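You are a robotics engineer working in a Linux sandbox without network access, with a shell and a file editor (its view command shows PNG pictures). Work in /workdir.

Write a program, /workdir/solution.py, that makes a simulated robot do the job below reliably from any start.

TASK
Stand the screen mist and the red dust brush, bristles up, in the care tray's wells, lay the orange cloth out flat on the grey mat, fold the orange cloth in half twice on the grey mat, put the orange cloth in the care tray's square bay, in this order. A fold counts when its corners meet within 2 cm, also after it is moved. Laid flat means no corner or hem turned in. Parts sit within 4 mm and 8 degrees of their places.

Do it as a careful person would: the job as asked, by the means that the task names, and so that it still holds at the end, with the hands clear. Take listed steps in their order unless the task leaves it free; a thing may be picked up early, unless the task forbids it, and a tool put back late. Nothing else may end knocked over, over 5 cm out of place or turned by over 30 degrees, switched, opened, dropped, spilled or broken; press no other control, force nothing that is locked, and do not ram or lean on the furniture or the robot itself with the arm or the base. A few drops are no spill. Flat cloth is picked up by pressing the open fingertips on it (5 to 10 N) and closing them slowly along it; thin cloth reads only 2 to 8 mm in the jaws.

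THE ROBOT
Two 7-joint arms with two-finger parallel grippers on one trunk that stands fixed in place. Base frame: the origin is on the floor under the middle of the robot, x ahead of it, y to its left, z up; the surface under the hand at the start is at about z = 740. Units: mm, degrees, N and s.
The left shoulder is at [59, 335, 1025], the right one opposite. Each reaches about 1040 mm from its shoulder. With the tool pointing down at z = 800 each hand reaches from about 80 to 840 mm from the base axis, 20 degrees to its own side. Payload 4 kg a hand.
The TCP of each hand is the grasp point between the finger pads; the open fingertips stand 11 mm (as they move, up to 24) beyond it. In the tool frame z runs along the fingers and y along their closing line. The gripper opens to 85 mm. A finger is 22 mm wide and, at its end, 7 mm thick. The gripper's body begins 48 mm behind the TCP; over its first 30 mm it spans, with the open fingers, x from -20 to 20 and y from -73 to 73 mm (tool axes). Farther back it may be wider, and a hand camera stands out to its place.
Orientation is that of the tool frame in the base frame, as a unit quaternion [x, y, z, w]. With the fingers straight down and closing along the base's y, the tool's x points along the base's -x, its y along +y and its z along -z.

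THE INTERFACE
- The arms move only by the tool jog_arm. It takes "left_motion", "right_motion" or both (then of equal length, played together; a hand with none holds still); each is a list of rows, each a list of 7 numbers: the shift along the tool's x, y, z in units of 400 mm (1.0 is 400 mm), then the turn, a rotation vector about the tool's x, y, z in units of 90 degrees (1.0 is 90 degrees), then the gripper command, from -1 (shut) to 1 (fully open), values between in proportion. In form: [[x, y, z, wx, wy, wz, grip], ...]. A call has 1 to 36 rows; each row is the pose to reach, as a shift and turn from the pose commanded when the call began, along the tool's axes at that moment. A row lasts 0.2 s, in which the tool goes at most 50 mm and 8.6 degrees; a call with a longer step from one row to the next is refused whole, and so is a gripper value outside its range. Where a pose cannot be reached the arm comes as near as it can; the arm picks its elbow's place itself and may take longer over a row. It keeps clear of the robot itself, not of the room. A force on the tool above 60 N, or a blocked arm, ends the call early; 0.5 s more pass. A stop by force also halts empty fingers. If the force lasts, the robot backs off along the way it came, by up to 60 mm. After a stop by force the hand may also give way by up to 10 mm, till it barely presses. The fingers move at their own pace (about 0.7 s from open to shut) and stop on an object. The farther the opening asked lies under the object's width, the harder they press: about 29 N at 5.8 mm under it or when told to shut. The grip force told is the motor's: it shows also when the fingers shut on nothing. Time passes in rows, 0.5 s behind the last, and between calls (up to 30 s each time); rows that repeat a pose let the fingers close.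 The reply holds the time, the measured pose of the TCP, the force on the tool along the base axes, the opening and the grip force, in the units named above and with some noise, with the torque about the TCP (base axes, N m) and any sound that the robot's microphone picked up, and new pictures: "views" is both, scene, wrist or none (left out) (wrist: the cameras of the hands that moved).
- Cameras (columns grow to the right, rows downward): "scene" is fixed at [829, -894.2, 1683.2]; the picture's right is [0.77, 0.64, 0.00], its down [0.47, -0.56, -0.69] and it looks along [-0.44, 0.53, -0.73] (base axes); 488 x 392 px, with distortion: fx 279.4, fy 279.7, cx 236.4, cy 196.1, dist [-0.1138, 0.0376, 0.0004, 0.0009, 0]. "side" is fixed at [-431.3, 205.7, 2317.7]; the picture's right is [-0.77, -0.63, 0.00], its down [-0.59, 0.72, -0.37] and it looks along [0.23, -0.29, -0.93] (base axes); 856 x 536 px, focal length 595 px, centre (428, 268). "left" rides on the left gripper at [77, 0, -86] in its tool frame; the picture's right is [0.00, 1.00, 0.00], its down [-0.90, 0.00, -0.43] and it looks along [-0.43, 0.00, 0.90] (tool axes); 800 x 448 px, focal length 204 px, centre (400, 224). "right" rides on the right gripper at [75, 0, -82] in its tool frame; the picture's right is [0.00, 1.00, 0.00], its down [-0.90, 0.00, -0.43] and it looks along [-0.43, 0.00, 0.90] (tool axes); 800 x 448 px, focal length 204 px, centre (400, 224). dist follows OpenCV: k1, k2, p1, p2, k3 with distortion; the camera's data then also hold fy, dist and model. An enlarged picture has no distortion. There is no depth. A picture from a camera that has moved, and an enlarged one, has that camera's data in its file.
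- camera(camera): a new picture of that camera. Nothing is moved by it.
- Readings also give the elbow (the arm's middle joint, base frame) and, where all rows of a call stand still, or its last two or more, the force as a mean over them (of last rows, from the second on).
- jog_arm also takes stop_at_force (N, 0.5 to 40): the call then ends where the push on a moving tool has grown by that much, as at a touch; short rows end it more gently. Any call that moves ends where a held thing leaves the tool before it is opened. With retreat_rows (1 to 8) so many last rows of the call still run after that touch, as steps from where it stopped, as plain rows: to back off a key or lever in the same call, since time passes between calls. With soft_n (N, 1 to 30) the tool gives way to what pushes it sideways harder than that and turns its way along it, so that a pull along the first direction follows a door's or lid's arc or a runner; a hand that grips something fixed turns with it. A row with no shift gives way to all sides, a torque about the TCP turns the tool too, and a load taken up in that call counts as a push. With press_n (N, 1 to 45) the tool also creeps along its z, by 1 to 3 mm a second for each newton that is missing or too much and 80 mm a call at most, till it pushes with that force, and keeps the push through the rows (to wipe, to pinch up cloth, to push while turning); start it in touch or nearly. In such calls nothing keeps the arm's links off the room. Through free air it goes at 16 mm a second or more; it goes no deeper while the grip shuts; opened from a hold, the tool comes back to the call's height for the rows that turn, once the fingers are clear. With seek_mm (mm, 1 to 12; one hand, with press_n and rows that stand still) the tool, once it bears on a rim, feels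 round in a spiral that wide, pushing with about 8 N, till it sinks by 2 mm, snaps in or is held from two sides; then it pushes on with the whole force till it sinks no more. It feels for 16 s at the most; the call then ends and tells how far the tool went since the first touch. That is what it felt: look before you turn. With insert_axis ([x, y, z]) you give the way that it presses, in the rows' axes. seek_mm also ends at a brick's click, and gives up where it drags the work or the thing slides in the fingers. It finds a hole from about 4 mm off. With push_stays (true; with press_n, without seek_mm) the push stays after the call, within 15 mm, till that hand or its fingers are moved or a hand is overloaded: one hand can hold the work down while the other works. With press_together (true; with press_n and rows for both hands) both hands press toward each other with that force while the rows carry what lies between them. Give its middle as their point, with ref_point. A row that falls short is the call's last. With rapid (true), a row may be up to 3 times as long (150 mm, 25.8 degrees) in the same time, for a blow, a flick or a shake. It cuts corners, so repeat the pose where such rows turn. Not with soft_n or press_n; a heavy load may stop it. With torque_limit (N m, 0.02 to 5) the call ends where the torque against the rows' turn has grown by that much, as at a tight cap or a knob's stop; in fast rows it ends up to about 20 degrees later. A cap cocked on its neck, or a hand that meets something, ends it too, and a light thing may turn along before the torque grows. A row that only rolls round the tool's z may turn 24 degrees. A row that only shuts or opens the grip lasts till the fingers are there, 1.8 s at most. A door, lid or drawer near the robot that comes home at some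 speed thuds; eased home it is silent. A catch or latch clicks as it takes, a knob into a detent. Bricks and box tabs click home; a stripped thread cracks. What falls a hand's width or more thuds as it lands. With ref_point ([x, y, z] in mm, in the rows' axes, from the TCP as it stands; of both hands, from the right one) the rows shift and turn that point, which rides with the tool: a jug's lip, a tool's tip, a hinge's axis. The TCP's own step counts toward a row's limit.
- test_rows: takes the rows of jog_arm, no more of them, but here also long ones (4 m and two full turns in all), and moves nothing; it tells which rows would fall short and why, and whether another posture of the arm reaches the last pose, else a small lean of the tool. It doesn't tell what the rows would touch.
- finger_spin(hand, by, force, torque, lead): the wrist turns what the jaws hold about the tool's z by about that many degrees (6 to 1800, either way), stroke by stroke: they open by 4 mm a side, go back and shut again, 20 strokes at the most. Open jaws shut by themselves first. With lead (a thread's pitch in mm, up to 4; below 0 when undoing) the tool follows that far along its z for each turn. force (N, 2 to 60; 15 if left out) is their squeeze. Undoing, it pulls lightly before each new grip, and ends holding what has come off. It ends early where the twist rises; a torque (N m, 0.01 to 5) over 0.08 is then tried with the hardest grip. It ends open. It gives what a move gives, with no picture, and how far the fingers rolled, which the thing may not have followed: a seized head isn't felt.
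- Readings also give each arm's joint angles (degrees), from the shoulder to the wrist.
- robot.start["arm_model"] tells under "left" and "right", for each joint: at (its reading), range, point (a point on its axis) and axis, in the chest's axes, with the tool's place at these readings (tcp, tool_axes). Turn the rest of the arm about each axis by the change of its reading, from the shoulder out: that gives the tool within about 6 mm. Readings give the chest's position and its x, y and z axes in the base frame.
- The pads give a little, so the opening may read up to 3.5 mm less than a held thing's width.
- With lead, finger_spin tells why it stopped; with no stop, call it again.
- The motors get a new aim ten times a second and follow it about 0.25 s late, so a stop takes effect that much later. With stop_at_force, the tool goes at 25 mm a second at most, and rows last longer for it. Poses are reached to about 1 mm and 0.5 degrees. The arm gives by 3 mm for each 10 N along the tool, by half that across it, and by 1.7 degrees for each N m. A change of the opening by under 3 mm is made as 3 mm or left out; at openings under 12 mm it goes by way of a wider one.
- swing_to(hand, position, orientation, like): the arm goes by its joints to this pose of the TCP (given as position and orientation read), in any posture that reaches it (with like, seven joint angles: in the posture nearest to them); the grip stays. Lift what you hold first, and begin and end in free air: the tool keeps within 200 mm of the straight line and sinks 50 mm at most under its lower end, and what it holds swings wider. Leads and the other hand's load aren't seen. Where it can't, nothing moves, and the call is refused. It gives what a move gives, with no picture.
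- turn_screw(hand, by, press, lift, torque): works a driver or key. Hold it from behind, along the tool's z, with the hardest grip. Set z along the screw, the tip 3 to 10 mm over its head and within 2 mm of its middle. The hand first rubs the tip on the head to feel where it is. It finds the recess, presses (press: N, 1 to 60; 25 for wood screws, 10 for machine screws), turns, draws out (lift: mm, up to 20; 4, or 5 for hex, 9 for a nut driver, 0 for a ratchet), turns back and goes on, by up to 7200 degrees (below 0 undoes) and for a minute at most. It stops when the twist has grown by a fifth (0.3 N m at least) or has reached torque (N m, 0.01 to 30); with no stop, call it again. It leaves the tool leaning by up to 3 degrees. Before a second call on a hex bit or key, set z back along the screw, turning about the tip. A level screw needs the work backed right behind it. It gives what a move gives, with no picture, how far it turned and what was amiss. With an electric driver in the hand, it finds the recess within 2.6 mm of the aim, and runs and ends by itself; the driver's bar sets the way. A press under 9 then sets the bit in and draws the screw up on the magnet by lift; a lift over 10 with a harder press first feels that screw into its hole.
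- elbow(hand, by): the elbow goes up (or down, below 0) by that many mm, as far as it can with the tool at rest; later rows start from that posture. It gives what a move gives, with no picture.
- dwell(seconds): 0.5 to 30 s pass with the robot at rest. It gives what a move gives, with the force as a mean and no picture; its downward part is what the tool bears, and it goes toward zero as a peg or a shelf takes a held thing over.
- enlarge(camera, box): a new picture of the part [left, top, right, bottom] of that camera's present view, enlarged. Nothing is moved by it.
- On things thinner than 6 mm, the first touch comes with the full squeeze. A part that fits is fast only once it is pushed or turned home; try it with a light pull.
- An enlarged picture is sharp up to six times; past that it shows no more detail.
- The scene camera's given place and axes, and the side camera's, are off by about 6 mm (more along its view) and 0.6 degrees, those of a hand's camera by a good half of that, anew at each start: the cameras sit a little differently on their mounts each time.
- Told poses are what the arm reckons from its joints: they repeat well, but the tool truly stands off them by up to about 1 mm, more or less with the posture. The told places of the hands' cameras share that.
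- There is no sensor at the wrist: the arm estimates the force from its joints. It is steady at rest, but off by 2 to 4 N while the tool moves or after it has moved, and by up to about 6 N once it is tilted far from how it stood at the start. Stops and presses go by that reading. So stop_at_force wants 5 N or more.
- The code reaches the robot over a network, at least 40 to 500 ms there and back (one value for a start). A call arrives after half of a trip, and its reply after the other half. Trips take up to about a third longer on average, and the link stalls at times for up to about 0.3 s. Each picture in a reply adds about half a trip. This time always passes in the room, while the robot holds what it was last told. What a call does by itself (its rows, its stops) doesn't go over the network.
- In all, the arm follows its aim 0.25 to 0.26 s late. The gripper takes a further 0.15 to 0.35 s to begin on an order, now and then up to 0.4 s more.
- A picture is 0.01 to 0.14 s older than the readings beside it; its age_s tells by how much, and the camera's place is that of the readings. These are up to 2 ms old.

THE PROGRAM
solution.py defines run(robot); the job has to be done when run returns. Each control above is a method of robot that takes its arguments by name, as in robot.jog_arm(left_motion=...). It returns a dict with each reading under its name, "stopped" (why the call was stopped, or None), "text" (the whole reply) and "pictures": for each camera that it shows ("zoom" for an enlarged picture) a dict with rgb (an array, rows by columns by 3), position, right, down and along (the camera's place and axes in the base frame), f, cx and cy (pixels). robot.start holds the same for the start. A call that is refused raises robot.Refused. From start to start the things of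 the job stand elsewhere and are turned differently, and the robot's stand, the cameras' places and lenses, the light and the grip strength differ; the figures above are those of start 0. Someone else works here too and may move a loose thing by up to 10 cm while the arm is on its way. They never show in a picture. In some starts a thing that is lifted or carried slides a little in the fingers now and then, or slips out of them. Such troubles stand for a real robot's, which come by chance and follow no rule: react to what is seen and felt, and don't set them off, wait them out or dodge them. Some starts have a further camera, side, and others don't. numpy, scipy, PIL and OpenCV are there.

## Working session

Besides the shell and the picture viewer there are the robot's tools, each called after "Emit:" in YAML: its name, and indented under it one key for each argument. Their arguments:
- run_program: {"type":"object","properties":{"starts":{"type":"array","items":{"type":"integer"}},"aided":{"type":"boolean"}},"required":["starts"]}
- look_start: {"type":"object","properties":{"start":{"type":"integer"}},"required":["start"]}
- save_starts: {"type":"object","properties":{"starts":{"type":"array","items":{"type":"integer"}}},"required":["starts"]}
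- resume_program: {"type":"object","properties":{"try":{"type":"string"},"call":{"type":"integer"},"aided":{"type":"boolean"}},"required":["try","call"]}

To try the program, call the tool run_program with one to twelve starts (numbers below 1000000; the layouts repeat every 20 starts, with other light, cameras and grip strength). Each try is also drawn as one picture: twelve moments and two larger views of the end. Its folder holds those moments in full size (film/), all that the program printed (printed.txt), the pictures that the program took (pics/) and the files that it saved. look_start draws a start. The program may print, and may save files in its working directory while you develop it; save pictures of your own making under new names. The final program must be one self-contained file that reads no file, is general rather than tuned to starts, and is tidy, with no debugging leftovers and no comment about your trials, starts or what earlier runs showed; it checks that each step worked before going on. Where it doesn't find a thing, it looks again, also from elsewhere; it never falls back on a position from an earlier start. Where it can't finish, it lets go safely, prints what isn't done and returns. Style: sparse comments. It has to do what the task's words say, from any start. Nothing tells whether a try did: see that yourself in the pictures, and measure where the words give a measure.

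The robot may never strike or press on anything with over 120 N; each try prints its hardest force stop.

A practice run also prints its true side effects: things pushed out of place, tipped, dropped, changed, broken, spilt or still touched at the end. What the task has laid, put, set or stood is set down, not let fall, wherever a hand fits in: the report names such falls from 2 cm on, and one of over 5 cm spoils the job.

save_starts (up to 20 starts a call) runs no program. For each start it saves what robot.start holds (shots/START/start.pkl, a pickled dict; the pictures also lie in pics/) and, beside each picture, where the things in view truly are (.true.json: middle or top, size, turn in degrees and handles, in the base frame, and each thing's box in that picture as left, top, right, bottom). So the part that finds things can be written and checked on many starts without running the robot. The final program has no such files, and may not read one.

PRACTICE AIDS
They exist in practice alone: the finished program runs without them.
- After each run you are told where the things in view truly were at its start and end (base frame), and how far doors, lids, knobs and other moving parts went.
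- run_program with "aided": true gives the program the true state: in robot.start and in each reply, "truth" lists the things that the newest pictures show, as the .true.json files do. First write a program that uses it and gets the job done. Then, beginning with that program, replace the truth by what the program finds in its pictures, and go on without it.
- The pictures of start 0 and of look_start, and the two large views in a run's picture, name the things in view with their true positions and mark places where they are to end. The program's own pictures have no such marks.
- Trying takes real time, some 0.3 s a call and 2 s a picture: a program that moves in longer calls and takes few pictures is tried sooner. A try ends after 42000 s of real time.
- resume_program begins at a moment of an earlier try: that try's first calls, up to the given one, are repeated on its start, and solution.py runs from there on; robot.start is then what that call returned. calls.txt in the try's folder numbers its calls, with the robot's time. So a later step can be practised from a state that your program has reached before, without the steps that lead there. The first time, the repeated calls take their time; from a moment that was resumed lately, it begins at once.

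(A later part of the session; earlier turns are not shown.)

```bash
cd /workdir; cat src/cloth.py
```

```text
class Slipped(Exception):
    pass


def tip_length(opening):
    """How far the fingertips stand beyond the TCP."""
    return np.sqrt(57 ** 2 - (opening / 2 - 6) ** 2) - 33


def to_tip(tilt, opening=0.0):
    """From the TCP to the lowest edge of the fingertips."""
    x, _, z = turn_of(tilt).as_matrix().T
    return z * tip_length(opening) - x * 11 * np.clip(x[2] * 10, -1, 1)


class Pinch:
    """The fingers start span apart along out; the outer one does its share of gathering the cloth."""

    def __init__(self, middle, out, span, share=0.5):
        self.start, self.out, self.span, self.share = np.array(middle[:2], float), unit(out), span, share
        self.end = self.middle(0)

    @classmethod
    def at_hem(cls, outer, inward, span):
        """The outer fingertip stands on outer, and the inner one stays where it is."""
        return cls(outer + unit(inward) * (span / 2 + 3.5), -inward, span, 1.0)

    @classmethod
    def along_leg(cls, corner, leg, span):
        return cls.at_hem(corner.tip + corner.legs[leg] * OVERLAP + corner.legs[1 - leg] * 9, corner.legs[leg], span)

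    @classmethod
    def at_corner(cls, corner, span):
        return [cls.at_hem(corner.tip + corner.inward * (OVERLAP + 4), corner.inward, span),
                cls.along_leg(corner, 0, span), cls.along_leg(corner, 1, span)]

    @classmethod
    def along_hem(cls, corner, leg, reach, span):
        hem = corner.hems[leg]
        reach = int(min(len(hem) - 1, max(reach, span + 12)))
        way = unit(hem[reach] - hem[max(reach - int(span), 0)])
        return cls.at_hem(hem[reach] - way * (span + 7) + normal(way) * (10 - 20 * leg), way, span)

    def middle(self, opening):
        return self.start - self.out * (self.span - opening) * (self.share - 0.5)

    def footprint(self):
        return self.start + np.linspace(-0.55, 0.4, 20)[:, None] * self.span * self.out


class Hands(Eyes):
    """Pinches, carries and lets go of cloth."""

    def __init__(self, robot):
        super().__init__(robot)
        self.grips = {}

    def pinch_tilt(self, h, pinch):
        """Both fingertips level, closing along the pinch and pitched as the reach needs; None if that is too far."""
        away = heading(pinch.start - self.arms[h].shoulder[:2])
        yaw = away + wrap(heading(pinch.out) + 90 - away, 180)
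        if abs(yaw - away) > 55:
            yaw = wrap(yaw + 90 * SIDE[h]) - 90 * SIDE[h]
        for pitch in np.arange(0, 37, 2.0):
            tips = (at(pinch.start, self.z + 50), at(pinch.end, self.z + 25))
            if all(self.arms[h].slack(tip - to_tip((yaw, pitch)), (yaw, pitch)) > 9 for tip in tips):
                return vec(yaw, pitch, 0)
        return None

    def best_pinch(self, h, sight, pinches):
        """The pinch on the smoothest cloth that the hand reaches well, or None."""
        tilts = [self.pinch_tilt(h, k) for k in pinches]
        costs = [(sight.roughness(k.footprint()) + tilt[1] / 15 + 0.15 * i, i)
                 for i, (k, tilt) in enumerate(zip(pinches, tilts)) if tilt is not None]
        return pinches[min(costs)[1]] if costs else None

    def pinch(self, pinches, clear=50, press=None):
        """Presses the open fingertips on the cloth and closes them along it; tells whether all hands hold it."""
        press = press or PRESS
        tilts = {h: self.pinch_tilt(h, k) for h, k in pinches.items()}

        def pose(h, height):
            k = pinches[h]
            return at(k.start, self.z + height) - to_tip(tilts[h], k.span), tilts[h], k.span

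        def over(h):
            p = pose(h, max(clear, 90))[0]
            return p, self.reachable(h, p, *tilts[h][:2], spare=5), pinches[h].span

        if not (self.run({h: [over(h), pose(h, 50)] for h in pinches})
                and self.run({h: [pose(h, 18), pose(h, 4)] for h in pinches}, step=25)):
            self.rise(pinches)
            return False
        self.run({h: [(None,)] for h in pinches}, hold=3, press_n=press)
        count = int(max(k.span for k in pinches.values()) / RATE)
        self.run({h: [(self.pos(h) + at(k.middle(w) - k.start, 0), None, w)
                      for w in np.linspace(k.span, 0, count + 1)[1:]] for h, k in pinches.items()},
                 hold=3, press_n=press)
        for h, k in pinches.items():
            self.grips[h] = (k, heading(k.out) - tilts[h][0])
        self.run({h: [(self.pos(h) + UP * 20,)] for h in pinches}, step=10, hold=1)
        if all(self.holds(h) for h in pinches):
            return True
        self.run({h: [(self.pos(h) - UP * (self.tip(h)[2] - self.z - 3),)] for h in pinches}, step=10)
        self.unpinch(pinches)
        return False

    def holds(self, h):
        return self.width(h) > 0.6

    def tip(self, h):
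        return self.pos(h) + to_tip(self.tilt(h))

    def rise(self, hands, height=120):
        paths = {}
        for h in hands:
            p = at(self.pos(h), max(self.pos(h)[2], self.z + height))
            paths[h] = [(p, self.lean_to_reach(h, p, self.tilt(h)))]
        self.run(paths)

    def tip_pose(self, h, u, v, height, yaw, pitch=0.0):
        """The pose that has the shut fingertips over this place of the mat."""
        tip = at(self.mat.world(u, v), self.z + height)
        tilt = self.reachable(h, tip + UP * 24, yaw, pitch)
        return tip - to_tip(tilt), tilt

    def lifted(self, h, height):
        tip = at(self.tip(h), self.z + height)
        tilt = self.lean_to_reach(h, tip + UP * 24, self.tilt(h))
        return tip - to_tip(tilt), tilt

    def carry(self, paths, step=40, hold=0):
        if not self.run(paths, step=step, hold=hold) or not all(self.holds(h) for h in paths):
            raise Slipped

    def outward(self, h):
        return at(toward(self.tilt(h)[0] + self.grips[h][1]), 0)

    def unpinch(self, hands, pull=0.0):
        """Presses the pleat down and draws it open again, as the pinch in reverse."""
        self.run({h: [(None,)] for h in hands}, hold=3, press_n=5)
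        paths = {}
        for h in hands:
            k, out = self.grips[h][0], self.outward(h)
            paths[h] = [(self.pos(h) + out * w * (k.share - 0.5), None, w) for w in np.linspace(0, k.span + 5, 10)[1:]]
            paths[h] += [(paths[h][-1][0] + out * s,) for s in np.arange(6, pull + 1, 6)]
            del self.grips[h]
        self.run(paths, hold=1, press_n=5)
        self.run({h: [(self.pos(h) + UP * 30,)] for h in hands}, step=15)

    def let_go(self, hands):
        """Opens the hands where they are, low over the bench, and lifts them off."""
        self.run({h: [(None, None, 50)] for h in hands}, hold=3)
        self.rise(hands)
        for h in hands:
            self.grips.pop(h, None)

    def recover(self):
        """After a slip, trails what still hangs from the hands onto the mat and lets go."""
        held = [h for h in self.grips if self.holds(h)]
        free = [h for h in HANDS if h not in held]
        if free:
            self.rise(free, 200)
            self.run({h: [(*self.rest_pose(h), 85)] for h in free})
        if held:
            paths = {}
            for h in held:
                u, v = self.mat.local(self.tip(h))
                drop = self.tip(h)[2] - self.z
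                u = np.clip(u + np.sign(-u) * drop * 0.7, -120, 100) if len(held) > 1 else np.clip(u, -100, 60)
                v = np.clip(v + (len(held) == 1) * SIDE[h] * drop * 0.7, -220, 160)
                paths[h] = [self.tip_pose(h, u, v, 14, self.tilt(h)[0])]
            self.run(paths, step=32)
            self.let_go(held)
        self.grips = {}

    def look(self):
        """Shows the cloth to the cameras of the hands that are free."""
        hands = [h for h in HANDS if h not in self.grips]
        paths = {}
        for h in hands:
            p = at(self.mat.world(-90, 165 * SIDE[h] - (25 if len(hands) > 1 else 105 * SIDE[h])), self.z + 320)
            low = at(self.pos(h), max(self.pos(h)[2], self.z + 130))
            paths[h] = [(low, self.lean_to_reach(h, low, self.tilt(h))), (p, self.reachable(h, p, self.mat.angle, 8), 85)]
        self.run(paths, hold=1)
        area = lift_to(Frame(self.mat.world(-15, -90), self.mat.angle, (225, 340)).corners(), self.z)
        chart = Chart(self.mat.world(0, -90), vec(300, 440), self.z + 1)
        return Sight([self.picture(h, area) for h in hands], chart, [self.tip(h) for h in self.grips])


class Cloth(Hands):

    def stretch(self):
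        """Draws the hands apart until the cloth between them is taut, and tells how far apart that is."""
        across = self.tip("left") - self.tip("right")
        more = unit(across) * max(400 - norm(across), 20) / 2
        self.run({h: [(self.pos(h) + SIDE[h] * more,)] for h in HANDS}, step=3, stop_at_force=TAUT)
        if not all(self.holds(h) for h in HANDS):
            raise Slipped
        return norm(self.tip("left") - self.tip("right"))

    def lay_away(self):
        """Lifts the cloth between both hands and lays it down away from the robot, so that its near side trails."""
        across = self.tip("left")[:2] - self.tip("right")[:2]
        turn = wrap(self.mat.angle + 90 - heading(across))
        yaws = {h: np.clip(wrap(self.tilt(h)[0] + turn), -60, 60) for h in HANDS}

        def poses(width, *places):
            shift = min(0.0, 135 - width / 2)
            return {h: [self.tip_pose(h, u, shift + SIDE[h] * width / 2, z, yaws[h], 8) for u, z in places] for h in HANDS}

        high = poses(max(norm(across), 190), (-90, 315), (-150, 315))
        self.carry({h: [self.lifted(h, 170)] + high[h] for h in HANDS}, hold=1)
        self.carry(poses(self.stretch() - 10, (-130, 265), (85, 50), (125, 14)), step=32)

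    def trail(self):
        """Hangs the cloth from the right hand and trails it across the mat."""
        lane, yaw = np.clip(600 - self.mat.middle[0], -100, -40), np.clip(self.tilt("right")[0], -45, 60)
        aside = at(self.mat.world(-120, 400), self.z + 360)
        path = [self.lifted("right", 200)] + [self.tip_pose("right", lane, v, z, yaw) for v, z in ((40, 420), (170, 410))]
        self.run({"right": path, "left": [(aside, self.reachable("left", aside, 0))]}, step=40, hold=2)
        if not self.holds("right"):
            raise Slipped
        self.carry({"right": [self.tip_pose("right", lane, v, z, yaw)
                              for v, z in ((120, 350), (-135, 80), (-205, 18), (-235, 9))]}, step=32)

    def second_grip(self, sight, span, spent):
        """While the right hand holds a corner: a pinch at a neighbouring corner (True), or else at the far end."""
        held = self.tip("right")[:2]
        corners = [c for c in sight.corners if norm(c.tip - held) > 150 and all(norm(c.tip - p) > 90 for p in spent)]

        def unlike_neighbour(c):
            return min(c.doubt, 3) + max(0.0, abs(norm(c.tip - held) - 250) - 50) / 25 + c.leg_to(held)[1] / 25

        for corner in sorted(corners, key=unlike_neighbour):
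            pinch = self.best_pinch("left", sight, Pinch.at_corner(corner, span))
            if pinch and (spent or unlike_neighbour(corner) < 2.0):
                return pinch, True
        for corner in sorted(corners, key=lambda c: 25 * min(c.doubt, 3) - norm(c.tip - held)):
            for leg in np.argsort([-len(hem) for hem in corner.hems]):
                if corner.doubt < 1.8 and len(corner.hems[leg]) > 95:
                    pinch = Pinch.along_hem(corner, leg, min(len(corner.hems[leg]) - 35, 115), span)
                    if self.pinch_tilt("left", pinch) is not None:
                        return pinch, False
            pinch = self.best_pinch("left", sight, Pinch.at_corner(corner, span))
            if pinch:
                return pinch, False
        return None, False

    def open_up(self, sight, extra):
        """From one corner to two neighbouring ones."""
        middle = sight.line.mean(0)
        for corner in sorted(sight.corners, key=lambda c: min(c.doubt, 3) - norm(c.tip - middle) / 60):
            span = 46 + extra if corner.doubt > 0.5 or min(map(len, corner.hems)) < 70 else SPAN + extra
            pinch = self.best_pinch("right", sight, Pinch.at_corner(corner, min(span, 80)))
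            if pinch:
                break
        else:
            raise GiveUp("the cloth lies out of reach")
        aside = at(self.mat.world(-120, 400), self.z + 360)
        self.go("left", aside, self.reachable("left", aside, 0))
        if not self.pinch({"right": pinch}):
            return False
        self.trail()
        misses, spent = 0, []
        while misses < 3:
            sight = self.look()
            pinch, neighbour = self.second_grip(sight, min(SPAN - 6 + 10 * misses, 80), spent)
            if not pinch or (spent and sight.open > 0.64):
                break
            if not self.pinch({"left": pinch}):
                misses += 1
                continue
            self.lay_away()
            if neighbour:
                break
            spent = [self.tip("left")[:2]]
            self.let_go(["left"])
        self.let_go(list(self.grips))
        return True

    def turn_out(self, sight, span):
        """Takes two corners in both hands and lays the cloth out by them; None if it shows no such two."""
        for pair in sight.pairs():
            pinches = {h: self.best_pinch(h, sight, Pinch.at_corner(c, span)) for h, c in zip(HANDS, pair)}
            if all(pinches.values()) and pinches["left"].end[1] - pinches["right"].end[1] > 110:
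                if not self.pinch(pinches):
                    return False
                self.lay_away()
                self.let_go(HANDS)
                return True
        return None

    def lay_flat(self, sight, span):
        """Takes the near hem in both hands and lays the cloth flat toward the robot; None if that hem is not free."""
        for left, right in sight.pairs():
            pinches = {h: Pinch.along_leg(c, 1 - c.leg_to(other.tip)[0], span)
                       for h, c, other in (("left", left, right), ("right", right, left))}
            if free_hem(left, right) and all(k.out @ self.mat.axes[0] < -0.6 and self.pinch_tilt(h, k) is not None
                                             for h, k in pinches.items()):
                break
        else:
            return None
        if not self.pinch(pinches):
            return False
        end = self.centre() - CLOTH / 2 + span + 8 + PULL
        yaws = {h: self.mat.angle + 90 * np.sign(self.tilt(h)[0]) for h in HANDS}

        def poses(width, *places):
            return {h: [self.tip_pose(h, u, SIDE[h] * width / 2, z, yaws[h]) for u, z in places] for h in HANDS}

        hang = CLOTH - span
        high = poses(norm(pinches["left"].end - pinches["right"].end), (-60, hang + 55))
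        self.carry({h: [self.lifted(h, 110)] + high[h] for h in HANDS})
        width = self.stretch() - 8
        self.carry(poses(width, (end + hang + 60, hang + 35)), hold=2)
        self.carry(poses(width, (end + hang + 30, hang - 5), (end + 40, 55), (end - 12, 34), (end - 4, 14), (end, 3)), step=28)
        self.unpinch(HANDS, PULL)
        return True

    def slide(self, strokes, press):
        """Presses the shut fingertips down at the start of each stroke and draws them along to its end."""
        tilts = {h: self.reachable(h, at(max(ends, key=lambda p: norm(p - self.arms[h].shoulder[:2])), self.z + 24), 0)
                 for h, ends in strokes.items()}

        def pose(h, height):
            return at(strokes[h][0], self.z + height) - to_tip(tilts[h]), tilts[h], 0

        done = (self.run({h: [pose(h, 70), pose(h, 30)] for h in strokes})
                and self.run({h: [pose(h, 5)] for h in strokes}, step=15))
        if done:
            self.run({h: [(None,)] * 4 + [(self.pos(h) + at(b - a, 0),)] for h, (a, b) in strokes.items()},
                     step=7, press_n=press)
        self.run({h: [(self.pos(h) + UP * 60,)] for h in strokes}, step=25)
        return done

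    def smooth(self, sight):
        """Strokes the cloth out to its corners, the hands drawing against each other."""
        square = Frame.around(sight.line, self.mat.angle)
        for turn in (135, 45):
            way = toward(square.angle + turn)
            tips = {h: sight.tip_toward(way * SIDE[h]) for h in HANDS}
            way = unit(tips["left"] - tips["right"])
            slack = max(0.0, CLOTH * 2 ** 0.5 - norm(tips["left"] - tips["right"]))
            self.slide({h: (tips[h] - way * SIDE[h] * 80, tips[h] + way * SIDE[h] * (slack / 2 + BEYOND)) for h in HANDS},
                       STROKE)

    def centre(self):
        """Where along the mat the cloth's middle is to lie: nearer to the robot on a far mat."""
        return float(np.clip(650 - self.mat.middle[0], -25, 0))

    def flat(self, sight):
        """The square that the cloth covers if it lies flat on the mat with nothing turned in, else None."""
        square = Frame.around(sight.line, self.mat.angle)
        if len(sight.free) < 4 or self.mat.outside(sight.line).max() > 0:
            return None
        tips = np.array([corner.tip for corner in sight.free])
        gaps = [np.linalg.norm(tips - p, axis=1).min() for p in square.corners()]
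        if square.half.min() > 135 and np.ptp(square.half) < 7 and max(gaps) < 16 and sight.area > 3.76 * square.half.prod():
            return square
        return None

    def spread(self):
        misses, stroked = 0, []
        for _ in range(ROUNDS):
            sight = self.look()
            square = self.flat(sight)
            if square:
                return square
            square = Frame.around(sight.line, self.mat.angle)
            if (sight.open > 0.72 and sight.area > 3.2 * square.half.prod() and abs(square.angle - self.mat.angle) < 30
                    and len(stroked) < 3 and all(sight.open > before + 0.02 for before in stroked)):
                stroked.append(sight.open)
                self.smooth(sight)
                continue
            stroked = []
            try:
                span = min(SPAN + 8 * misses, 82)
                done = self.lay_flat(sight, span)
                if done is None and sight.open > 0.42:
                    done = self.turn_out(sight, span)
                if done is None:
                    done = self.open_up(sight, 8 * misses)
                misses = 0 if done else misses + 1
            except Slipped:
                self.recover()
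        raise GiveUp("the cloth does not lie flat")
```

```bash
cd /workdir; cat src/vis.py src/shape.py src/bench.py src/rig.py
```

```text
def project(pic, points):
    d = np.asarray(points, float) - pic["position"]
    depth = np.maximum(d @ pic["along"], 1e-3)
    x, y = (d @ pic["right"]) / depth, (d @ pic["down"]) / depth
    if pic.get("dist") is not None:
        k1, k2, p1, p2, k3 = pic["dist"]
        r2 = np.minimum(x * x + y * y, 6.0)
        grow = 1 + r2 * (k1 + r2 * (k2 + r2 * k3))
        x, y = x * grow + 2 * p1 * x * y + p2 * (r2 + 2 * x * x), y * grow + 2 * p2 * x * y + p1 * (r2 + 2 * y * y)
    return np.stack([pic["cx"] + pic["f"] * x, pic["cy"] + pic.get("fy", pic["f"]) * y], -1)


def lift_to(xy, z):
    xy = np.asarray(xy, float)
    return np.concatenate([xy, np.broadcast_to(z, xy.shape[:-1])[..., None]], -1)


def sample(pic, image, points):
    """The image's values where the points show; NaN outside the picture."""
    uv = project(pic, points) - 0.5
    return ndimage.map_coordinates(image, [uv[..., 1], uv[..., 0]], order=1, cval=np.nan)


def remounted(pic, fix):
    """The picture with its camera shifted (mm) and turned (degrees) along its own axes."""
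    axes = np.array([pic["right"], pic["down"], pic["along"]])
    right, down, along = Rotation.from_rotvec(fix[3:], degrees=True).as_matrix().T @ axes
    return dict(pic, position=pic["position"] + fix[:3] @ axes, right=right, down=down, along=along)


def channels(rgb, blur=0.7):
    return np.moveaxis(cv2.GaussianBlur(rgb.astype(np.float32), (0, 0), blur), -1, 0)


def warmth(rgb, blur=0.7):
    """Below zero on the green bench, near zero on grey, above zero on orange and red."""
    r, g, _ = channels(rgb, blur)
    return (r - g) / (r + g + 8)


def green(rgb):
    r, g, b = channels(rgb)
    return (g - r > 0.14 * (r + g + 8)) & (g > b)


def grey(rgb):
    r, g, b = channels(rgb)
    return (np.abs(r - g) < 0.1 * (r + g)) & (np.abs(b - g) < 0.16 * (b + g)) & (g > 48)


def orange(rgb):
    r, g, b = channels(rgb)
    return (r - g > 0.04 * (r + g + 8)) & (r - b > 0.24 * (r + b + 8)) & (g > 0.28 * r)


def disc(radius):
    size = 2 * int(round(radius)) + 1
    return cv2.getStructuringElement(cv2.MORPH_ELLIPSE, (size, size))


def morph(mask, how, radius):
    return cv2.morphologyEx(mask.astype(np.uint8), how, disc(radius)) > 0


def largest(mask):
    labels, count = ndimage.label(mask)
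    return labels == 1 + np.argmax(np.bincount(labels.ravel())[1:]) if count else mask


def hull_of(mask):
    out = np.zeros(mask.shape, np.uint8)
    if mask.any():
        cv2.fillConvexPoly(out, cv2.convexHull(cv2.findNonZero(mask.astype(np.uint8))), 1)
    return out > 0


class Chart:
    """A grid on a level; rows run along x, columns along y."""

    def __init__(self, middle, half, z, cell=1.0):
        self.cell, self.z = cell, z
        self.origin = np.asarray(middle[:2], float) - half
        self.shape = tuple((2 * np.asarray(half) / cell).astype(int) + 1)
        self.xy = self.origin + np.moveaxis(np.indices(self.shape), 0, -1) * cell

    def draw(self, pic, image=None, z=None):
        uv = project(pic, lift_to(self.xy, self.z if z is None else z)).clip(-9, 9999).astype(np.float32) - 0.5
        return cv2.remap(pic["rgb"] if image is None else image, uv[..., 0], uv[..., 1], cv2.INTER_LINEAR)

    def mask(self, pic, test, z=None):
        return self.draw(pic, test(pic["rgb"]).astype(np.float32), z) > 0.5

    def read(self, image, xy):
        cells = np.moveaxis((np.asarray(xy, float) - self.origin) / self.cell, -1, 0)
        return ndimage.map_coordinates(image.astype(np.float32), cells.reshape(2, -1), order=1).reshape(cells.shape[1:])

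    def outline(self, mask):
        """The border of the mask as points 1 mm apart, counterclockwise."""
        found, _ = cv2.findContours(mask.astype(np.uint8), cv2.RETR_EXTERNAL, cv2.CHAIN_APPROX_NONE)
        line = self.origin + max(found, key=len)[:, 0, ::-1] * self.cell
        if cv2.contourArea(line.astype(np.float32), True) < 0:
            line = line[::-1]
        line = ndimage.gaussian_filter1d(line, 1.0 / self.cell, axis=0, mode="wrap")
        line = np.vstack([line, line[:1]])
        run = np.r_[0, np.cumsum(np.linalg.norm(np.diff(line, axis=0), axis=1))]
        return np.stack([np.interp(np.arange(0, run[-1]), run, line[:, k]) for k in (0, 1)], 1)


class Frame:
    """A place and heading on the bench, with half a length and half a width."""

    def __init__(self, middle, angle, half=(0.0, 0.0)):
        self.middle, self.angle, self.half = np.array(middle[:2], float), float(angle), np.array(half, float)
        self.axes = np.array([toward(angle), toward(angle + 90)])

    @classmethod
    def around(cls, points, near=0.0):
        box = cv2.boxPoints(cv2.minAreaRect(np.asarray(points, np.float32))).astype(float)
        frame = cls(box.mean(0), near + wrap(heading(box[1] - box[0]) - near, 90))
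        frame.half = np.abs(frame.local(box)).mean(0)
        return frame

    def world(self, *uv):
        return self.middle + np.asarray(uv[0] if len(uv) == 1 else uv, float) @ self.axes

    def local(self, xy):
        return (np.asarray(xy, float)[..., :2] - self.middle) @ self.axes.T

    def outside(self, xy):
        return (np.abs(self.local(xy)) - self.half).max(-1)

    def corners(self, margin=0.0):
        return self.world(np.array([[-1, -1], [1, -1], [1, 1], [-1, 1]]) * (self.half + margin))


def normal(v):
    return np.stack([-v[..., 1], v[..., 0]], -1)


def angle_from(u, v):
    """Counterclockwise, from 0 to 360."""
    return np.degrees(np.arctan2((normal(u) * v).sum(-1), (u * v).sum(-1))) % 360


def line_through(points):
    """Middle and direction of the line through the points, from first to last, and their largest miss."""
    middle = points.mean(0)
    way = np.linalg.svd(points - middle, full_matrices=False)[2][0]
    way *= np.sign(way @ (points[-1] - points[0]))
    return middle, way, float(np.abs((points - middle) @ normal(way)).max())


def crossing(p, u, q, v):
    return p + u * ((q - p) @ normal(v)) / (u @ normal(v))


class Corner:
    """A point of the outline with its two legs; doubt stays under 1 for a corner of the cloth that lies flat and free."""

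    def __init__(self, sight, index):
        legs = [line_through(sight.walk(index, way, 5, 28)) for way in (1, -1)]
        self.legs = [leg[1] for leg in legs]
        self.inward = unit(self.legs[0] + self.legs[1])
        angle = float(angle_from(*self.legs))
        self.tip = crossing(*legs[0][:2], *legs[1][:2]) if 50 < angle < 130 else sight.line[index]
        grid = np.array([(a, b) for a in range(4, 27, 2) for b in range(4, 27, 2) if a + b < 36])
        blunt = np.linalg.norm(sight.line - self.tip, axis=1).min()
        self.doubt = norm([(angle - 90) / 12, blunt / 8, max(leg[2] for leg in legs) / 4,
                           sight.roughness(self.tip + grid @ np.array(self.legs))])
        self.hems = [sight.hem(index, way) for way in (1, -1)]

    def leg_to(self, xy):
        """Which leg points toward xy, and by how many degrees it misses."""
        off = [abs(wrap(heading(xy[:2] - self.tip) - heading(leg))) for leg in self.legs]
        return int(np.argmin(off)), min(off)


class Sight:
    """The cloth as the pictures show it: its outline on the bench and its corners."""

    def __init__(self, pics, chart, hidden=()):
        self.chart = chart
        self.mask = largest(morph(np.all([chart.mask(pic, orange) for pic in pics], 0), cv2.MORPH_OPEN, 1))
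        self.area = self.mask.sum() * chart.cell ** 2
        if self.area < 2000:
            raise GiveUp("the orange cloth was not found")
        self.open = self.area / CLOTH ** 2
        self.line = chart.outline(self.mask)
        self.shades = []
        for pic in pics:
            r, g, b = channels(chart.draw(pic), 1.3)
            hue = (r - b) / (r + b + 8)
            self.shades.append((np.log(r + g + 8), hue - np.median(hue[self.mask])))
        bend = angle_from(np.roll(self.line, -20, 0) - self.line, np.roll(self.line, 20, 0) - self.line)
        peaks = np.flatnonzero((bend == ndimage.minimum_filter1d(bend, 31, mode="wrap")) & (bend < 155))
        corners = [Corner(self, i) for i in peaks if all(norm(self.line[i] - p[:2]) > 90 for p in hidden)]
        self.corners = sorted(corners, key=lambda corner: corner.doubt)
        self.free = [corner for corner in self.corners if corner.doubt < 1.15]

    def walk(self, index, way, first, last):
        return self.line[(index + way * np.arange(first, last)) % len(self.line)]

    def roughness(self, points):
        """How unevenly the cloth is shaded at the points, in the best of the pictures."""
        seen = [[self.chart.read(image, points) for image in shade] for shade in self.shades]
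        return min(norm([light.std() / 0.09, hue.std() / 0.04, hue.mean() / 0.15]) for light, hue in seen)

    def hem(self, index, way):
        """The outline from the index on, up to its first kink."""
        line = self.walk(index, way, 0, 340)
        steps = line[14:] - line[:-14]
        kinks = np.flatnonzero(np.abs(wrap(angle_from(steps[4:-18], steps[22:]))) > 24)
        return line[:kinks[0] + 26] if len(kinks) else line

    def pairs(self):
        """Corners that may be neighbours, the likeliest first; of each two, the one on the robot's left first."""
        found = []
        for a in self.corners:
            for b in self.corners:
                gap = norm(a.tip - b.tip)
                if a.tip[1] - b.tip[1] > 120 and 160 < gap < 350:
                    off = (self.line - a.tip) @ normal(unit(b.tip - a.tip))
                    found.append((min(a.doubt, 3) + min(b.doubt, 3) + abs(gap - 280) / 40 + min(off.max(), -off.min()) / 20
                                  + (a.leg_to(b.tip)[1] + b.leg_to(a.tip)[1]) / 50, a, b))
        return [(a, b) for _, a, b in sorted(found, key=lambda item: item[0])]

    def tip_toward(self, way):
        return self.line[np.argmax(self.line @ way)]


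def free_hem(a, b):
    """Whether both corners lie free, a side's length apart, and face each other."""
    return (max(a.doubt, b.doubt) < 1.3 and 235 < norm(a.tip - b.tip) < 320
            and max(a.leg_to(b.tip)[1], b.leg_to(a.tip)[1]) < 25 and a.leg_to(b.tip)[0] != b.leg_to(a.tip)[0])


def find_mat(pics, z):
    """The wide plain grey patch within the green bench."""
    chart = Chart(vec(650, 0), vec(500, 750), z, 3.0)
    bench = sum(chart.mask(pic, green).astype(int) for pic in pics)
    plain = sum(chart.mask(pic, grey).astype(int) for pic in pics)
    inside = hull_of(morph(bench > 0, cv2.MORPH_OPEN, 4))
    patch = inside & (plain > 0) & (bench == 0)
    room = ndimage.distance_transform_edt(morph(patch, cv2.MORPH_CLOSE, 1)) * chart.cell
    if room.max() < 115:
        return None
    seed = chart.xy[np.unravel_index(room.argmax(), room.shape)]
    worth = np.where(bench > 0, -2.0, patch * 1.0)
    across = np.linspace(-1, 1, 41)
    ring = np.vstack([np.c_[across, across * 0 + s] for s in (-1, 1)] + [np.c_[across * 0 + s, across] for s in (-1, 1)])
    shifts = np.moveaxis(np.mgrid[-90:91:5, -90:91:5], 0, -1).reshape(-1, 1, 2)
    best = (-np.inf, None)
    for angle in range(-44, 46, 2):
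        frame = Frame(seed, angle, MAT_HALF)
        fit = (chart.read(worth, frame.world(ring * (MAT_HALF - 7)) + shifts)
               + chart.read(bench > 0, frame.world(ring * (MAT_HALF + 7)) + shifts)).mean(1)
        if fit.max() > best[0]:
            best = (fit.max(), Frame(seed + shifts[fit.argmax(), 0], angle, MAT_HALF))
    return best[1] if best[0] > 0.7 else None


def mat_edge(pic, mat, z, reach):
    """Points on the level z where the picture turns from the mat's grey to the bench's green."""
    tone, is_grey, is_green = warmth(pic["rgb"]), grey(pic["rgb"]) * 1.0, green(pic["rgb"]) * 1.0
    steps = np.arange(-reach, reach + 0.1, 0.25)
    points = []
    for axis in (0, 1):
        for sign in (-1, 1):
            for along in np.linspace(-0.85, 0.85, 30) * mat.half[1 - axis]:
                uv = np.full((len(steps), 2), along)
                uv[:, axis] = sign * (mat.half[axis] + steps)
                line = lift_to(mat.world(uv), z)
                values = sample(pic, tone, line)
                if np.isnan(values).any() or sample(pic, is_grey, line[:12]).min() < 0.9 \
                        or sample(pic, is_green, line[-12:]).min() < 0.9:
                    continue
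                share = np.clip((values - values[-12:].mean()) / (values[:12].mean() - values[-12:].mean()), 0, 1)
                if np.abs(share - 0.5).mean() > 0.3:
                    points.append(line[min(int(round(share.sum() - 0.5)), len(line) - 1)])
    return np.array(points).reshape(-1, 3)


def fit_mounts(views, mat, z):
    """Refines the mat, the bench's height and both hand cameras' mounts from views of the mat's edge."""
    x = np.r_[mat.middle, mat.angle, mat.half, z, np.zeros(12)]
    prior = np.r_[np.full(3, 1e3), 5, 5, 8, np.tile([3, 3, 3, 0.4, 0.4, 0.4], 2)]
    start = x.copy()

    def unpack(x):
        return Frame(x[:2], x[2], x[3:5]), x[5], {"left": x[6:12], "right": x[12:]}

    def axes_of(pic):
        return np.array([pic["right"], pic["down"], pic["along"]])

    for reach in (16, 9):
        mat, z, fixes = unpack(x)
        seen = []
        for hand, raw in views:
            pic = remounted(raw, fixes[hand])
            seen.append((hand, raw, (mat_edge(pic, mat, z, reach) - pic["position"]) @ axes_of(pic).T))

        def miss(x):
            mat, z, fixes = unpack(x)
            out = [(x - start) / prior]
            for hand, raw, local in seen:
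                pic = remounted(raw, fixes[hand])
                d = local @ axes_of(pic)
                out.append(mat.outside(pic["position"] + d * (z - pic["position"][2]) / d[:, 2:]) / 2.0)
            return np.concatenate(out)

        x = optimize.least_squares(miss, x, loss="soft_l1", f_scale=0.5, x_scale=np.minimum(prior, 3)).x
    return unpack(x)


class Eyes(Rig):
    """The rig with its hand cameras, calibrated on the mat."""

    def __init__(self, robot):
        super().__init__(robot)
        self.fixes = {h: np.zeros(6) for h in HANDS}
        self.z = BENCH_Z
        self.mat = None

    def raw_picture(self, h):
        return self.call("camera", camera=h)["pictures"][h]

    def picture(self, h, points=None):
        """A picture of the hand's camera, enlarged to the points if there are any."""
        if points is None:
            return remounted(self.raw_picture(h), self.fixes[h])
        first = self.robot.start["pictures"][h]
        carry = self.rot(h) * Rotation.from_quat(self.robot.start[h + "_orientation"]).inv()
        camera = dict(first, **{k: carry.apply(np.array(first[k])) for k in ("right", "down", "along")})
        camera["position"] = self.pos(h) + carry.apply(first["position"] - self.robot.start[h + "_position"])
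        uv, size = project(camera, points), np.array(first["rgb"].shape[1::-1])
        low = np.clip(uv.min(0), 0, size - 40)
        box = np.r_[low, np.clip(uv.max(0), low + 40, size)].astype(int).tolist()
        return remounted(self.call("enlarge", camera=h, box=box)["pictures"]["zoom"], self.fixes[h])

    def rest_pose(self, h):
        return vec(470, 260 * SIDE[h], 1070), (0, 12)

    def lean_to_reach(self, h, p, tilt, spare=18.0):
        """The tilt, leaned away from the shoulder just enough to reach p without folding the wrist too far."""
        arm = self.arms[h]
        away = toward(heading(p - arm.shoulder))
        for extra in np.arange(0, 75, 2.0):
            turn = Rotation.from_rotvec(at((away[1], -away[0]), 0) * extra, degrees=True) * turn_of(tilt)
            fingers = turn.apply([0, 0, 1])
            wrist = p - fingers * arm.hand_length - arm.shoulder
            rise = np.degrees(np.arcsin(wrist[2] / norm(wrist)))
            bend = np.degrees(np.arccos(min(1.0, norm(wrist) / arm.length))) * 1.15
            lean = np.degrees(np.arctan2(fingers[:2] @ away, -fingers[2]))
            if arm.length - norm(wrist) > spare and rise - bend - lean < 15:
                break
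        leaned = tilt_of(turn)
        leaned[0] = tilt[0] + wrap(leaned[0] - tilt[0])
        return leaned

    def reachable(self, h, p, yaw, pitch=0.0, spare=18.0):
        return self.lean_to_reach(h, p, (yaw, pitch, 0), spare)

    def survey(self):
        """Brings both arms to their working posture, finds the mat and calibrates the cameras on it."""
        for h in HANDS:
            p, tilt = self.rest_pose(h)
            if not self.swing(h, p, tilt):
                self.go(h, p, self.tilt(h))
                self.swing(h, p + vec(40, 60 * SIDE[h], 40), tilt)
        views = []
        for shift in (vec(0, 0, 0), vec(130, 0, 30), vec(30, 200, 60), vec(30, -200, 60)):
            self.run({h: [(self.rest_pose(h)[0] + shift, (0, 12), 85)] for h in HANDS})
            views += [(h, self.raw_picture(h)) for h in HANDS]
            self.mat = find_mat([pic for _, pic in views], self.z)
            if self.mat:
                break
        else:
            raise GiveUp("the grey mat was not found")
        for back, out, height, yaw, pitch in ((40, 200, 210, -70, 5), (90, 190, 190, 0, 35), (90, 150, 240, 60, 0)):
            paths = {}
            for h in HANDS:
                p = at(self.mat.world(-back, out * SIDE[h]), self.z + height)
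                p[0] = max(p[0], 420 + 2 * pitch)
                paths[h] = [(p, self.reachable(h, p, yaw * SIDE[h], pitch))]
            self.run(paths, hold=1)
            views += [(h, self.raw_picture(h)) for h in HANDS]
        self.mat, self.z, self.fixes = fit_mounts(views, self.mat, self.z)
```

```bash
cd /workdir; cat src/dev.py src/guard.py src/xlib.py src/exp9.py src/exp10.py src/exp11.py mkresume.py; cat src/resume.py | cut -c1-300
```

```text
import time as _time, pickle as _pickle
T0=_time.time()
def log(*a):
    with open('log.txt','a') as f: f.write(' '.join(str(x) for x in a)+'\n')
print=log
def thing(g,name='orange cloth'):
    for t in g.now.get('truth') or []:
        if t['name'] == name:
            return t
def ints(v): return np.round(np.array(v,float)).astype(int).tolist()
_N=[0]
_call=Rig.call
def _logged(self,name,**kw):
    import sys
    f=sys._getframe(1); st=[]
    while f and len(st)<8:
        st.append(f.f_code.co_name); f=f.f_back
    st=[s for s in st if s not in('run','go','picture','raw_picture','<listcomp>','<dictcomp>','<module>','_run_code','_run_module_as_main','wrapped')]
    try:
        r=_call(self,name,**kw)
    except self.robot.Refused as e:
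        log('   REFUSED',name,'/'.join(st[:2]),e); raise
    _N[0]+=1
    s=f"#{_N[0]} {r.get('time_s')}s/{_time.time()-T0:.0f} {name[:4]} {'<'.join(st[:2])}"
    if name not in('camera','enlarge'):
        for h in HANDS:
            if h+'_motion' in kw or kw.get('hand')==h:
                s+=f" | {h[0]} {ints(self.pos(h))} {ints(self.tilt(h))} w{self.width(h)} F{ints(self.force(h))}"
                if 'press_n' in kw and h+'_ft_torque' in self.now: s+=' T%.2f r%.1f'%(self.rot(h).inv().apply(self.now[h+'_ft_torque'])[0],self.tilt(h)[2])
    t=thing(self)
    if t and (name!='jog_arm' or getattr(self,'mat',None) is not None): s+=f" C{ints(t['own_corners'])} {t['lies_open']}"
    if r.get('stopped'): s+=' STOP '+r['stopped'][:70]
    for l in r.get('text','').split('\n'):
        if 'reach' in l or 'sound' in l or 'heard' in l: s+=' !! '+l[:150]
    log(s.replace(', ',','))
    for c,pic in (r.get('pictures') or {}).items():
        h=kw.get('camera',c)
        d=dict(pic); d['rgb']=cv2.imencode('.png',pic['rgb'][:,:,::-1])[1]; d['hand']=h
        d['fix']=getattr(self,'fixes',{}).get(h); d['z']=getattr(self,'z',740)
        m=getattr(self,'mat',None); d['mat']=None if m is None else (m.middle,m.angle,m.half)
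        d['now']={k:v for k,v in self.now.items() if k not in('pictures','text')}
        _pickle.dump(d,open(f"k{_N[0]:03d}_{st[0]}_{h[0]}.pkl",'wb'))
    return r
Rig.call=_logged

_LP=[[496.5, 220.5, 982.7], [423.0, 181.3, 1081.8], [492.5, 230.8, 1057.7], [421.0, 185.7, 1076.3], [485.5, 396.7, 1055.6], [537.0, 272.3, 976.4], [422.7, 181.4, 1084.9], [482.7, 249.8, 1027.5], [474.1, 265.2, 1056.4], [541.6, 315.7, 978.0], [489.2, 355.9, 1081.4], [511.3, 363.3, 1003.5], [493.0, 328.9, 1016.8], [483.8, 247.8, 1065.2], [469.6, 272.5, 1011.9], [501.0, 319.5, 1053.9], [517.4, 165.9, 1002.7], [485.1, 245.6, 1035.5], [482.4, 250.6, 1047.6], [525.1, 509.6, 1039.6]]
def start_index(robot):
    return int(np.argmin(np.linalg.norm(np.array(_LP)-np.array(robot.start['left_position']),axis=1)))

_run=run
def run(robot):
    try: _run(robot)
    except Exception:
        import traceback; log('CRASH',traceback.format_exc())

def _wrap(cls,name,before=None):
    f=getattr(cls,name)
    def wrapped(self,*a,**k):
        if before: before(self,*a,**k)
        r=f(self,*a,**k); log('>>',name,r if isinstance(r,(bool,type(None))) else int(r) if isinstance(r,float) else '')
        return r
    setattr(cls,name,wrapped)
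def _pb(self,pinches,**k):
    for h,p in pinches.items(): log('   PINCH',h,'start',ints(p.start),'out',int(heading(p.out)),'span',p.span,'share',p.share,'tilt',self.pinch_tilt(h,p))
_wrap(Hands,'pinch',_pb)
def close_up(g,hands=HANDS):
    for h in hands: g.picture(h)
def ticket():
    try:
        n=int(open('/workdir/tmp/counter').read()); open('/workdir/tmp/counter','w').write(str(n+1)); return n
    except Exception as e:
        log('NOCOUNTER',e); return 0
def box(g,tag):
    s=g.look(); st=Frame.around(s.line,g.mat.angle); log(tag,ints(st.middle),int(st.angle),ints(st.half),'%.2f'%s.open,ints(thing(g)['own_corners']),thing(g)['lies_open']); return s,st
def side_view(g,h,target,side):
    """the free hand looks at the target from low down"""
    p=at(target[:2],g.z+150)+vec(-40,side*230,0)
    g.go(h,p,(-side*80,42),85); return p
def touch_down(g,pinches,press,tilts=None):
    tilts=tilts or {h:g.pinch_tilt(h,k) for h,k in pinches.items()}
    def pose(h,z): k=pinches[h]; return at(k.start,g.z+z)-to_tip(tilts[h],k.span),tilts[h],k.span
    g.run({h:[pose(h,90),pose(h,50)] for h in pinches}); g.run({h:[pose(h,18),pose(h,5)] for h in pinches},step=25)
    g.run({h:[(None,)] for h in pinches},hold=3,press_n=press)
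    return tilts
def ease(g,pinches,more,press=6):
    touch_down(g,pinches,press)
    g.run({h:[(g.pos(h)+at(k.out,0)*d/2,None,k.span+d) for d in np.arange(5,more+1,5)] for h,k in pinches.items()},hold=2,press_n=press)
    g.run({h:[(g.pos(h)+UP*40,)] for h in pinches},step=20)
def lay_ridge(g,hands,place,yaws,way,hang,length):
    def poses(*ps): return {h:[g.tip_pose(h,*place(h,s),z,yaws[h]) for s,z in ps] for h in hands}
    g.carry({h:[g.lifted(h,hang+5)] for h in hands},step=20)
    g.carry(poses((-length-35,hang+25)),step=25,hold=1)
    g.carry(poses((-length-15,hang-5),(-35,30),(-10,10),(0,5)),step=20)
    d=at(way,0)
    g.run({h:[(g.pos(h)+d*w/2,None,w) for w in(10,20,30,40,50)]+[(g.pos(h)+d*25,),(g.pos(h)+d*45+UP*18,),(g.pos(h)+d*55+UP*50,)] for h in hands},step=12)
    for h in hands: del g.grips[h]
def trial(g,name,h,k,press=9,pitch=None,rate=6,lift=50,put=True,eye=None):
    t=g.pinch_tilt(h,k)
    if pitch is not None: t[1]=pitch
    c0=np.array(thing(g)['own_corners'])
    touch_down(g,{h:k},press,{h:t}); n=int(k.span/rate)
    g.run({h:[(g.pos(h)+at(k.middle(w)-k.start,0),None,w) for w in np.linspace(k.span,0,n+1)[1:]]},hold=3,press_n=press)
    c1=np.array(thing(g)['own_corners'])
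    g.grips[h]=(k,heading(k.out)-t[0])
    g.run({h:[(g.pos(h)+UP*lift,)]},step=12,hold=1)
    c2=np.array(thing(g)['own_corners'])
    log('TRIAL',name,'w',g.width(h),'closed',ints((c1-c0)[:,:2]),'lifted',ints(c2-c0))
    close_up(g,[h])
    if eye: g.picture(eye,g.tip(h)+np.array([[a,b,c] for a in(-90,90) for b in(-90,90) for c in(-lift,25)]))
    if put:
        g.run({h:[(g.pos(h)-UP*(g.tip(h)[2]-g.z-3),)]},step=12); g.unpinch([h])

def _wrap(cls,name,before=None):
    f=getattr(cls,name)
    def wrapped(self,*a,**k):
        if before: before(self,*a,**k)
        r=f(self,*a,**k); log('>>',name,r if isinstance(r,(bool,type(None))) else int(r) if isinstance(r,float) else '')
        return r
    setattr(cls,name,wrapped)
def _pb(self,pinches,**k):
    for h,p in pinches.items(): log('   PINCH',h,'start',ints(p.start),'out',int(heading(p.out)),'span',p.span,'share',p.share,'tilt',self.pinch_tilt(h,p))
_wrap(Hands,'pinch',_pb)
for n in('lay_flat','turn_out','open_up','lay_away','trail','smooth','stretch'): _wrap(Cloth,n)
_wrap(Hands,'recover')
_flat=Cloth.flat
def _fl(self,sight):
    r=_flat(self,sight); t=thing(self); sq=Frame.around(sight.line,self.mat.angle)
    log('OPEN %d/%d'%(100*sight.open,100*t['lies_open']),'*' if r else '')
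    if self.now['time_s']>CAP+40 and not r:
        if t['lies_open']>0.85: return sq
        raise GiveUp('cap')
    if self.now['time_s']>CAP-40 and t['lies_open']>0.92: return sq
    return r
Cloth.flat=_fl
CAP=240
def close_up(g,hands=HANDS):
    for h in hands: g.picture(h)

def lay_ridge(g,hands,place,yaws,way,hang,length):
    """place(h,s) -> (u,v) at s along the drag"""
    def poses(*ps): return {h:[g.tip_pose(h,*place(h,s),z,yaws[h]) for s,z in ps] for h in hands}
    g.carry({h:[g.lifted(h,hang+5)] for h in hands},step=20)
    g.carry(poses((-length-35,hang+25)),step=25,hold=1)
    close_up(g,hands)
    g.carry(poses((-length-15,hang-5),(-35,30),(-10,10),(0,5)),step=20)
    close_up(g,hands)
    d=at(way,0)
    g.run({h:[(g.pos(h)+d*w/2,None,w) for w in(10,20,30,40,50)]+[(g.pos(h)+d*25,),(g.pos(h)+d*45+UP*18,),(g.pos(h)+d*55+UP*50,)] for h in hands},step=12)
    for h in hands: del g.grips[h]

def folds(g,sq,i):
    m=g.mat; FS=(46.,56.,66.)[i%3]
    for n in range(3):
        span=FS+6*n
        pk={h:Pinch(sq.world(0,SIDE[h]*(sq.half[1]-16)),sq.axes[0],span) for h in HANDS}
        if g.pinch(pk): break
        sq=Frame.around(g.look().line,m.angle)
    else: return
    close_up(g)
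    w=norm(pk['left'].end-pk['right'].end); hang=sq.half[0]-span/2
    try:
        yaws={h:m.angle+90*np.sign(g.tilt(h)[0]) for h in HANDS}
        lay_ridge(g,HANDS,lambda h,s:(g.centre()-70-s,SIDE[h]*w/2),yaws,-m.axes[0],hang,hang)
        s=g.look(); st=Frame.around(s.line,m.angle); log('FOLD1',ints(st.middle),int(st.angle),ints(st.half))
        if i%2:
            d=st.axes[0]*(10 if i%4==1 else -10)
            g.slide({h:(st.world(20,SIDE[h]*110),st.world(20,SIDE[h]*110)+d) for h in HANDS},4)
            s=g.look(); st=Frame.around(s.line,m.angle); log('SHIFT',ints(st.middle),int(st.angle),ints(st.half))
        g.go('right',*g.rest_pose('right'))
        for n in range(3):
            span=FS+6*n
            pk=Pinch(st.world((0,15,-10)[i//4%3],0),st.axes[1],span)
            if g.pinch({'left':pk}): break
            st=Frame.around(g.look().line,m.angle); g.go('right',*g.rest_pose('right'))
        else: return
        close_up(g,['left'])
        hang=st.half[1]-span/2; u=m.local(pk.end)[0]
        lay_ridge(g,['left'],lambda h,s:(u,70+s),{'left':m.angle},m.axes[1],hang,hang)
        s=g.look(); st=Frame.around(s.line,m.angle); log('FOLD2',ints(st.middle),int(st.angle),ints(st.half))
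        g.go('right',*g.rest_pose('right'))
        pk=Pinch.at_hem(st.world(0,st.half[1]+(6,-6)[i%2]),-st.axes[1],(46,60)[i//2%2])
        if not g.pinch({'left':pk}): return
        close_up(g,['left'])
        hang=2*st.half[1]-pk.span
        lay_ridge(g,['left'],lambda h,s:(u+60,70+s),{'left':m.angle},m.axes[1],hang,hang)
        s=g.look()
    except Slipped:
        g.recover(); g.look()

def run(robot):
    global TAUT,STROKE,BEYOND
    g = Cloth(robot); k=start_index(robot)
    i={0:0,1:1,3:2,4:3,5:4,6:5,8:6,11:7,12:8,14:9,16:10,19:11}.get(k,0)
    TAUT=(5,7)[i%2]; STROKE=(4,7)[i//2%2]; BEYOND=(15,-12,15)[i//4]
    log('VAR',i,TAUT,STROKE,BEYOND)
    g.survey()
    try: sq=g.spread()
    except GiveUp as e: log('GIVEUP',e); return
    log('FLAT',ints(sq.middle),int(sq.angle),ints(sq.half))
    folds(g,sq,i)

def run(robot):
    g=resumed(robot,Cloth); m=g.mat; log('TICKET',ticket())
    s,sq=box(g,'START')
    ease(g,{h:Pinch.at_hem(sq.world(-sq.half[0]+5,SIDE[h]*(sq.half[1]-18)),sq.axes[0],45) for h in HANDS},25)
    s,sq=box(g,'EASED')
    span=56
    pk={h:Pinch(sq.world(0,SIDE[h]*(sq.half[1]-14)),sq.axes[0],span) for h in HANDS}
    if not g.pinch(pk): return
    close_up(g)
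    w=norm(pk['left'].end-pk['right'].end); hang=sq.half[0]-span/2
    yaws={h:m.angle+90*np.sign(g.tilt(h)[0]) for h in HANDS}
    lay_ridge(g,HANDS,lambda h,s:(g.centre()-50-s,SIDE[h]*w/2),yaws,-m.axes[0],hang,hang)
    s,st=box(g,'FOLD1')
    side_view(g,'right',st.middle,-1)
    trial(g,'T1 press20','left',Pinch(st.world(0,0),st.axes[1],60),press=20,eye='right')

def run(robot):
    g=resumed(robot,Cloth); m=g.mat; n=ticket(); log('TICKET',n)
    st=Frame((522,3),0,(75,151)); X,Y=st.axes
    kw=dict(put=False,eye='right')
    if n==0: trial(g,'scoop short end','left',Pinch.at_hem(st.world(0,151+8),-Y,60),lift=70,**kw)
    if n==1: trial(g,'fold edge along','left',Pinch(st.world(-75+7,0),Y,60),lift=60,**kw)
    if n==2: trial(g,'scoop fold edge','left',Pinch.at_hem(st.world(-75-8,0),X,60),lift=60,**kw)
    if n==3: trial(g,'open edge along','left',Pinch(st.world(75-3,0),Y,60),pitch=-8,lift=60,**kw)
"""usage: mkresume.py try:call ...  -> src/resume.py with what a resumed program lacks"""
import sys,pickle,base64,zlib,re,glob,numpy as np
out=[]
for a in sys.argv[1:]:
    t,c=a.split(':'); k=int(re.search(r'start(\d+)',t)[1])
    st=None
    for f in (f'runs/{t}/start.pkl',f'shots/{k}/start.pkl'):
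        try: st=pickle.load(open(f,'rb')); break
        except FileNotFoundError: pass
    st={n:v for n,v in st.items() if n not in('text','truth')}
    st['pictures']={h:dict(st['pictures'][h],rgb=np.zeros((448,800,3),np.uint8)) for h in('left','right')}
    fixes={};mat=None;z=740
    for f in sorted(glob.glob(f'runs/{t}/k*.pkl')):
        d=pickle.load(open(f,'rb')); fixes[d['hand']]=d['fix']; mat=d['mat']; z=d['z']
    out.append(dict(name=a,start=st,fixes=fixes,mat=mat,z=z))
blob=base64.b64encode(zlib.compress(pickle.dumps(out))).decode()
open('src/resume.py','w').write(f'''
import base64 as _b64, zlib as _zlib
_STATES=_pickle.loads(_zlib.decompress(_b64.b64decode("{blob}")))
def resumed(robot,cls):
    now=dict(robot.start)
    log('resume keys',[k for k in now])
    T={{t['name']:t for t in now.get('truth') or []}}
    def miss(s):
        d=norm(np.array(s['start']['chest position'])-now['chest position'])+100*norm(np.array(s['start']['chest axes'])-now['chest axes']) if 'chest position' in now else 0
        return d+(norm(np.array(T['grey mat']['top'][:2])-s['mat'][0]) if 'grey mat' in T else 0)
    s=min(_STATES,key=miss); log('resumed',s['name'])
    class Proxy:
        start=s['start']
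        def __getattr__(self,n): return getattr(robot,n)
    g=cls(Proxy()); g.now.update(now); g.fixes=s['fixes']; g.mat=Frame(*s['mat']); g.z=s['z']; g.name=s['name']
    g.opening={{h:0.0 if g.width(h)<12 else min(85.0,g.width(h)) for h in HANDS}}
    return g
''')

import base64 as _b64, zlib as _zlib
_STATES=_pickle.loads(_zlib.decompress(_b64.b64decode("eJzt1WtwXOV5AGDJsoyTGmMcNxMTSk3CtDKtjbHGKJOa2QPq+LRWrQQHd1xaj1hJK+0aWStWK3wZk7iTCKNkk5j4cMvNyRBaSCmBEChpTHdDZ8IUCKXQS1picKFML3ZrhzRk2sLQ3XPOyrKxTdrOZPrjeUaj+c753ve77ru7a/bNP25viW2Kro86KrNHs1tyUWX+ios7+8bL2VL5kvdfvGJlVGmPH+KQM8bLxbGx3GDUW5lTLmzJ9
def resumed(robot,cls):
    now=dict(robot.start)
    log('resume keys',[k for k in now])
    T={t['name']:t for t in now.get('truth') or []}
    def miss(s):
        d=norm(np.array(s['start']['chest position'])-now['chest position'])+100*norm(np.array(s['start']['chest axes'])-now['chest axes']) if 'chest position' in now else 0
        return d+(norm(np.array(T['grey mat']['top'][:2])-s['mat'][0]) if 'grey mat' in T else 0)
    s=min(_STATES,key=miss); log('resumed',s['name'])
    class Proxy:
        start=s['start']
        def __getattr__(self,n): return getattr(robot,n)
    g=cls(Proxy()); g.now.update(now); g.fixes=s['fixes']; g.mat=Frame(*s['mat']); g.z=s['z']; g.name=s['name']
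    g.opening={h:0.0 if g.width(h)<12 else min(85.0,g.width(h)) for h in HANDS}
    return g
```

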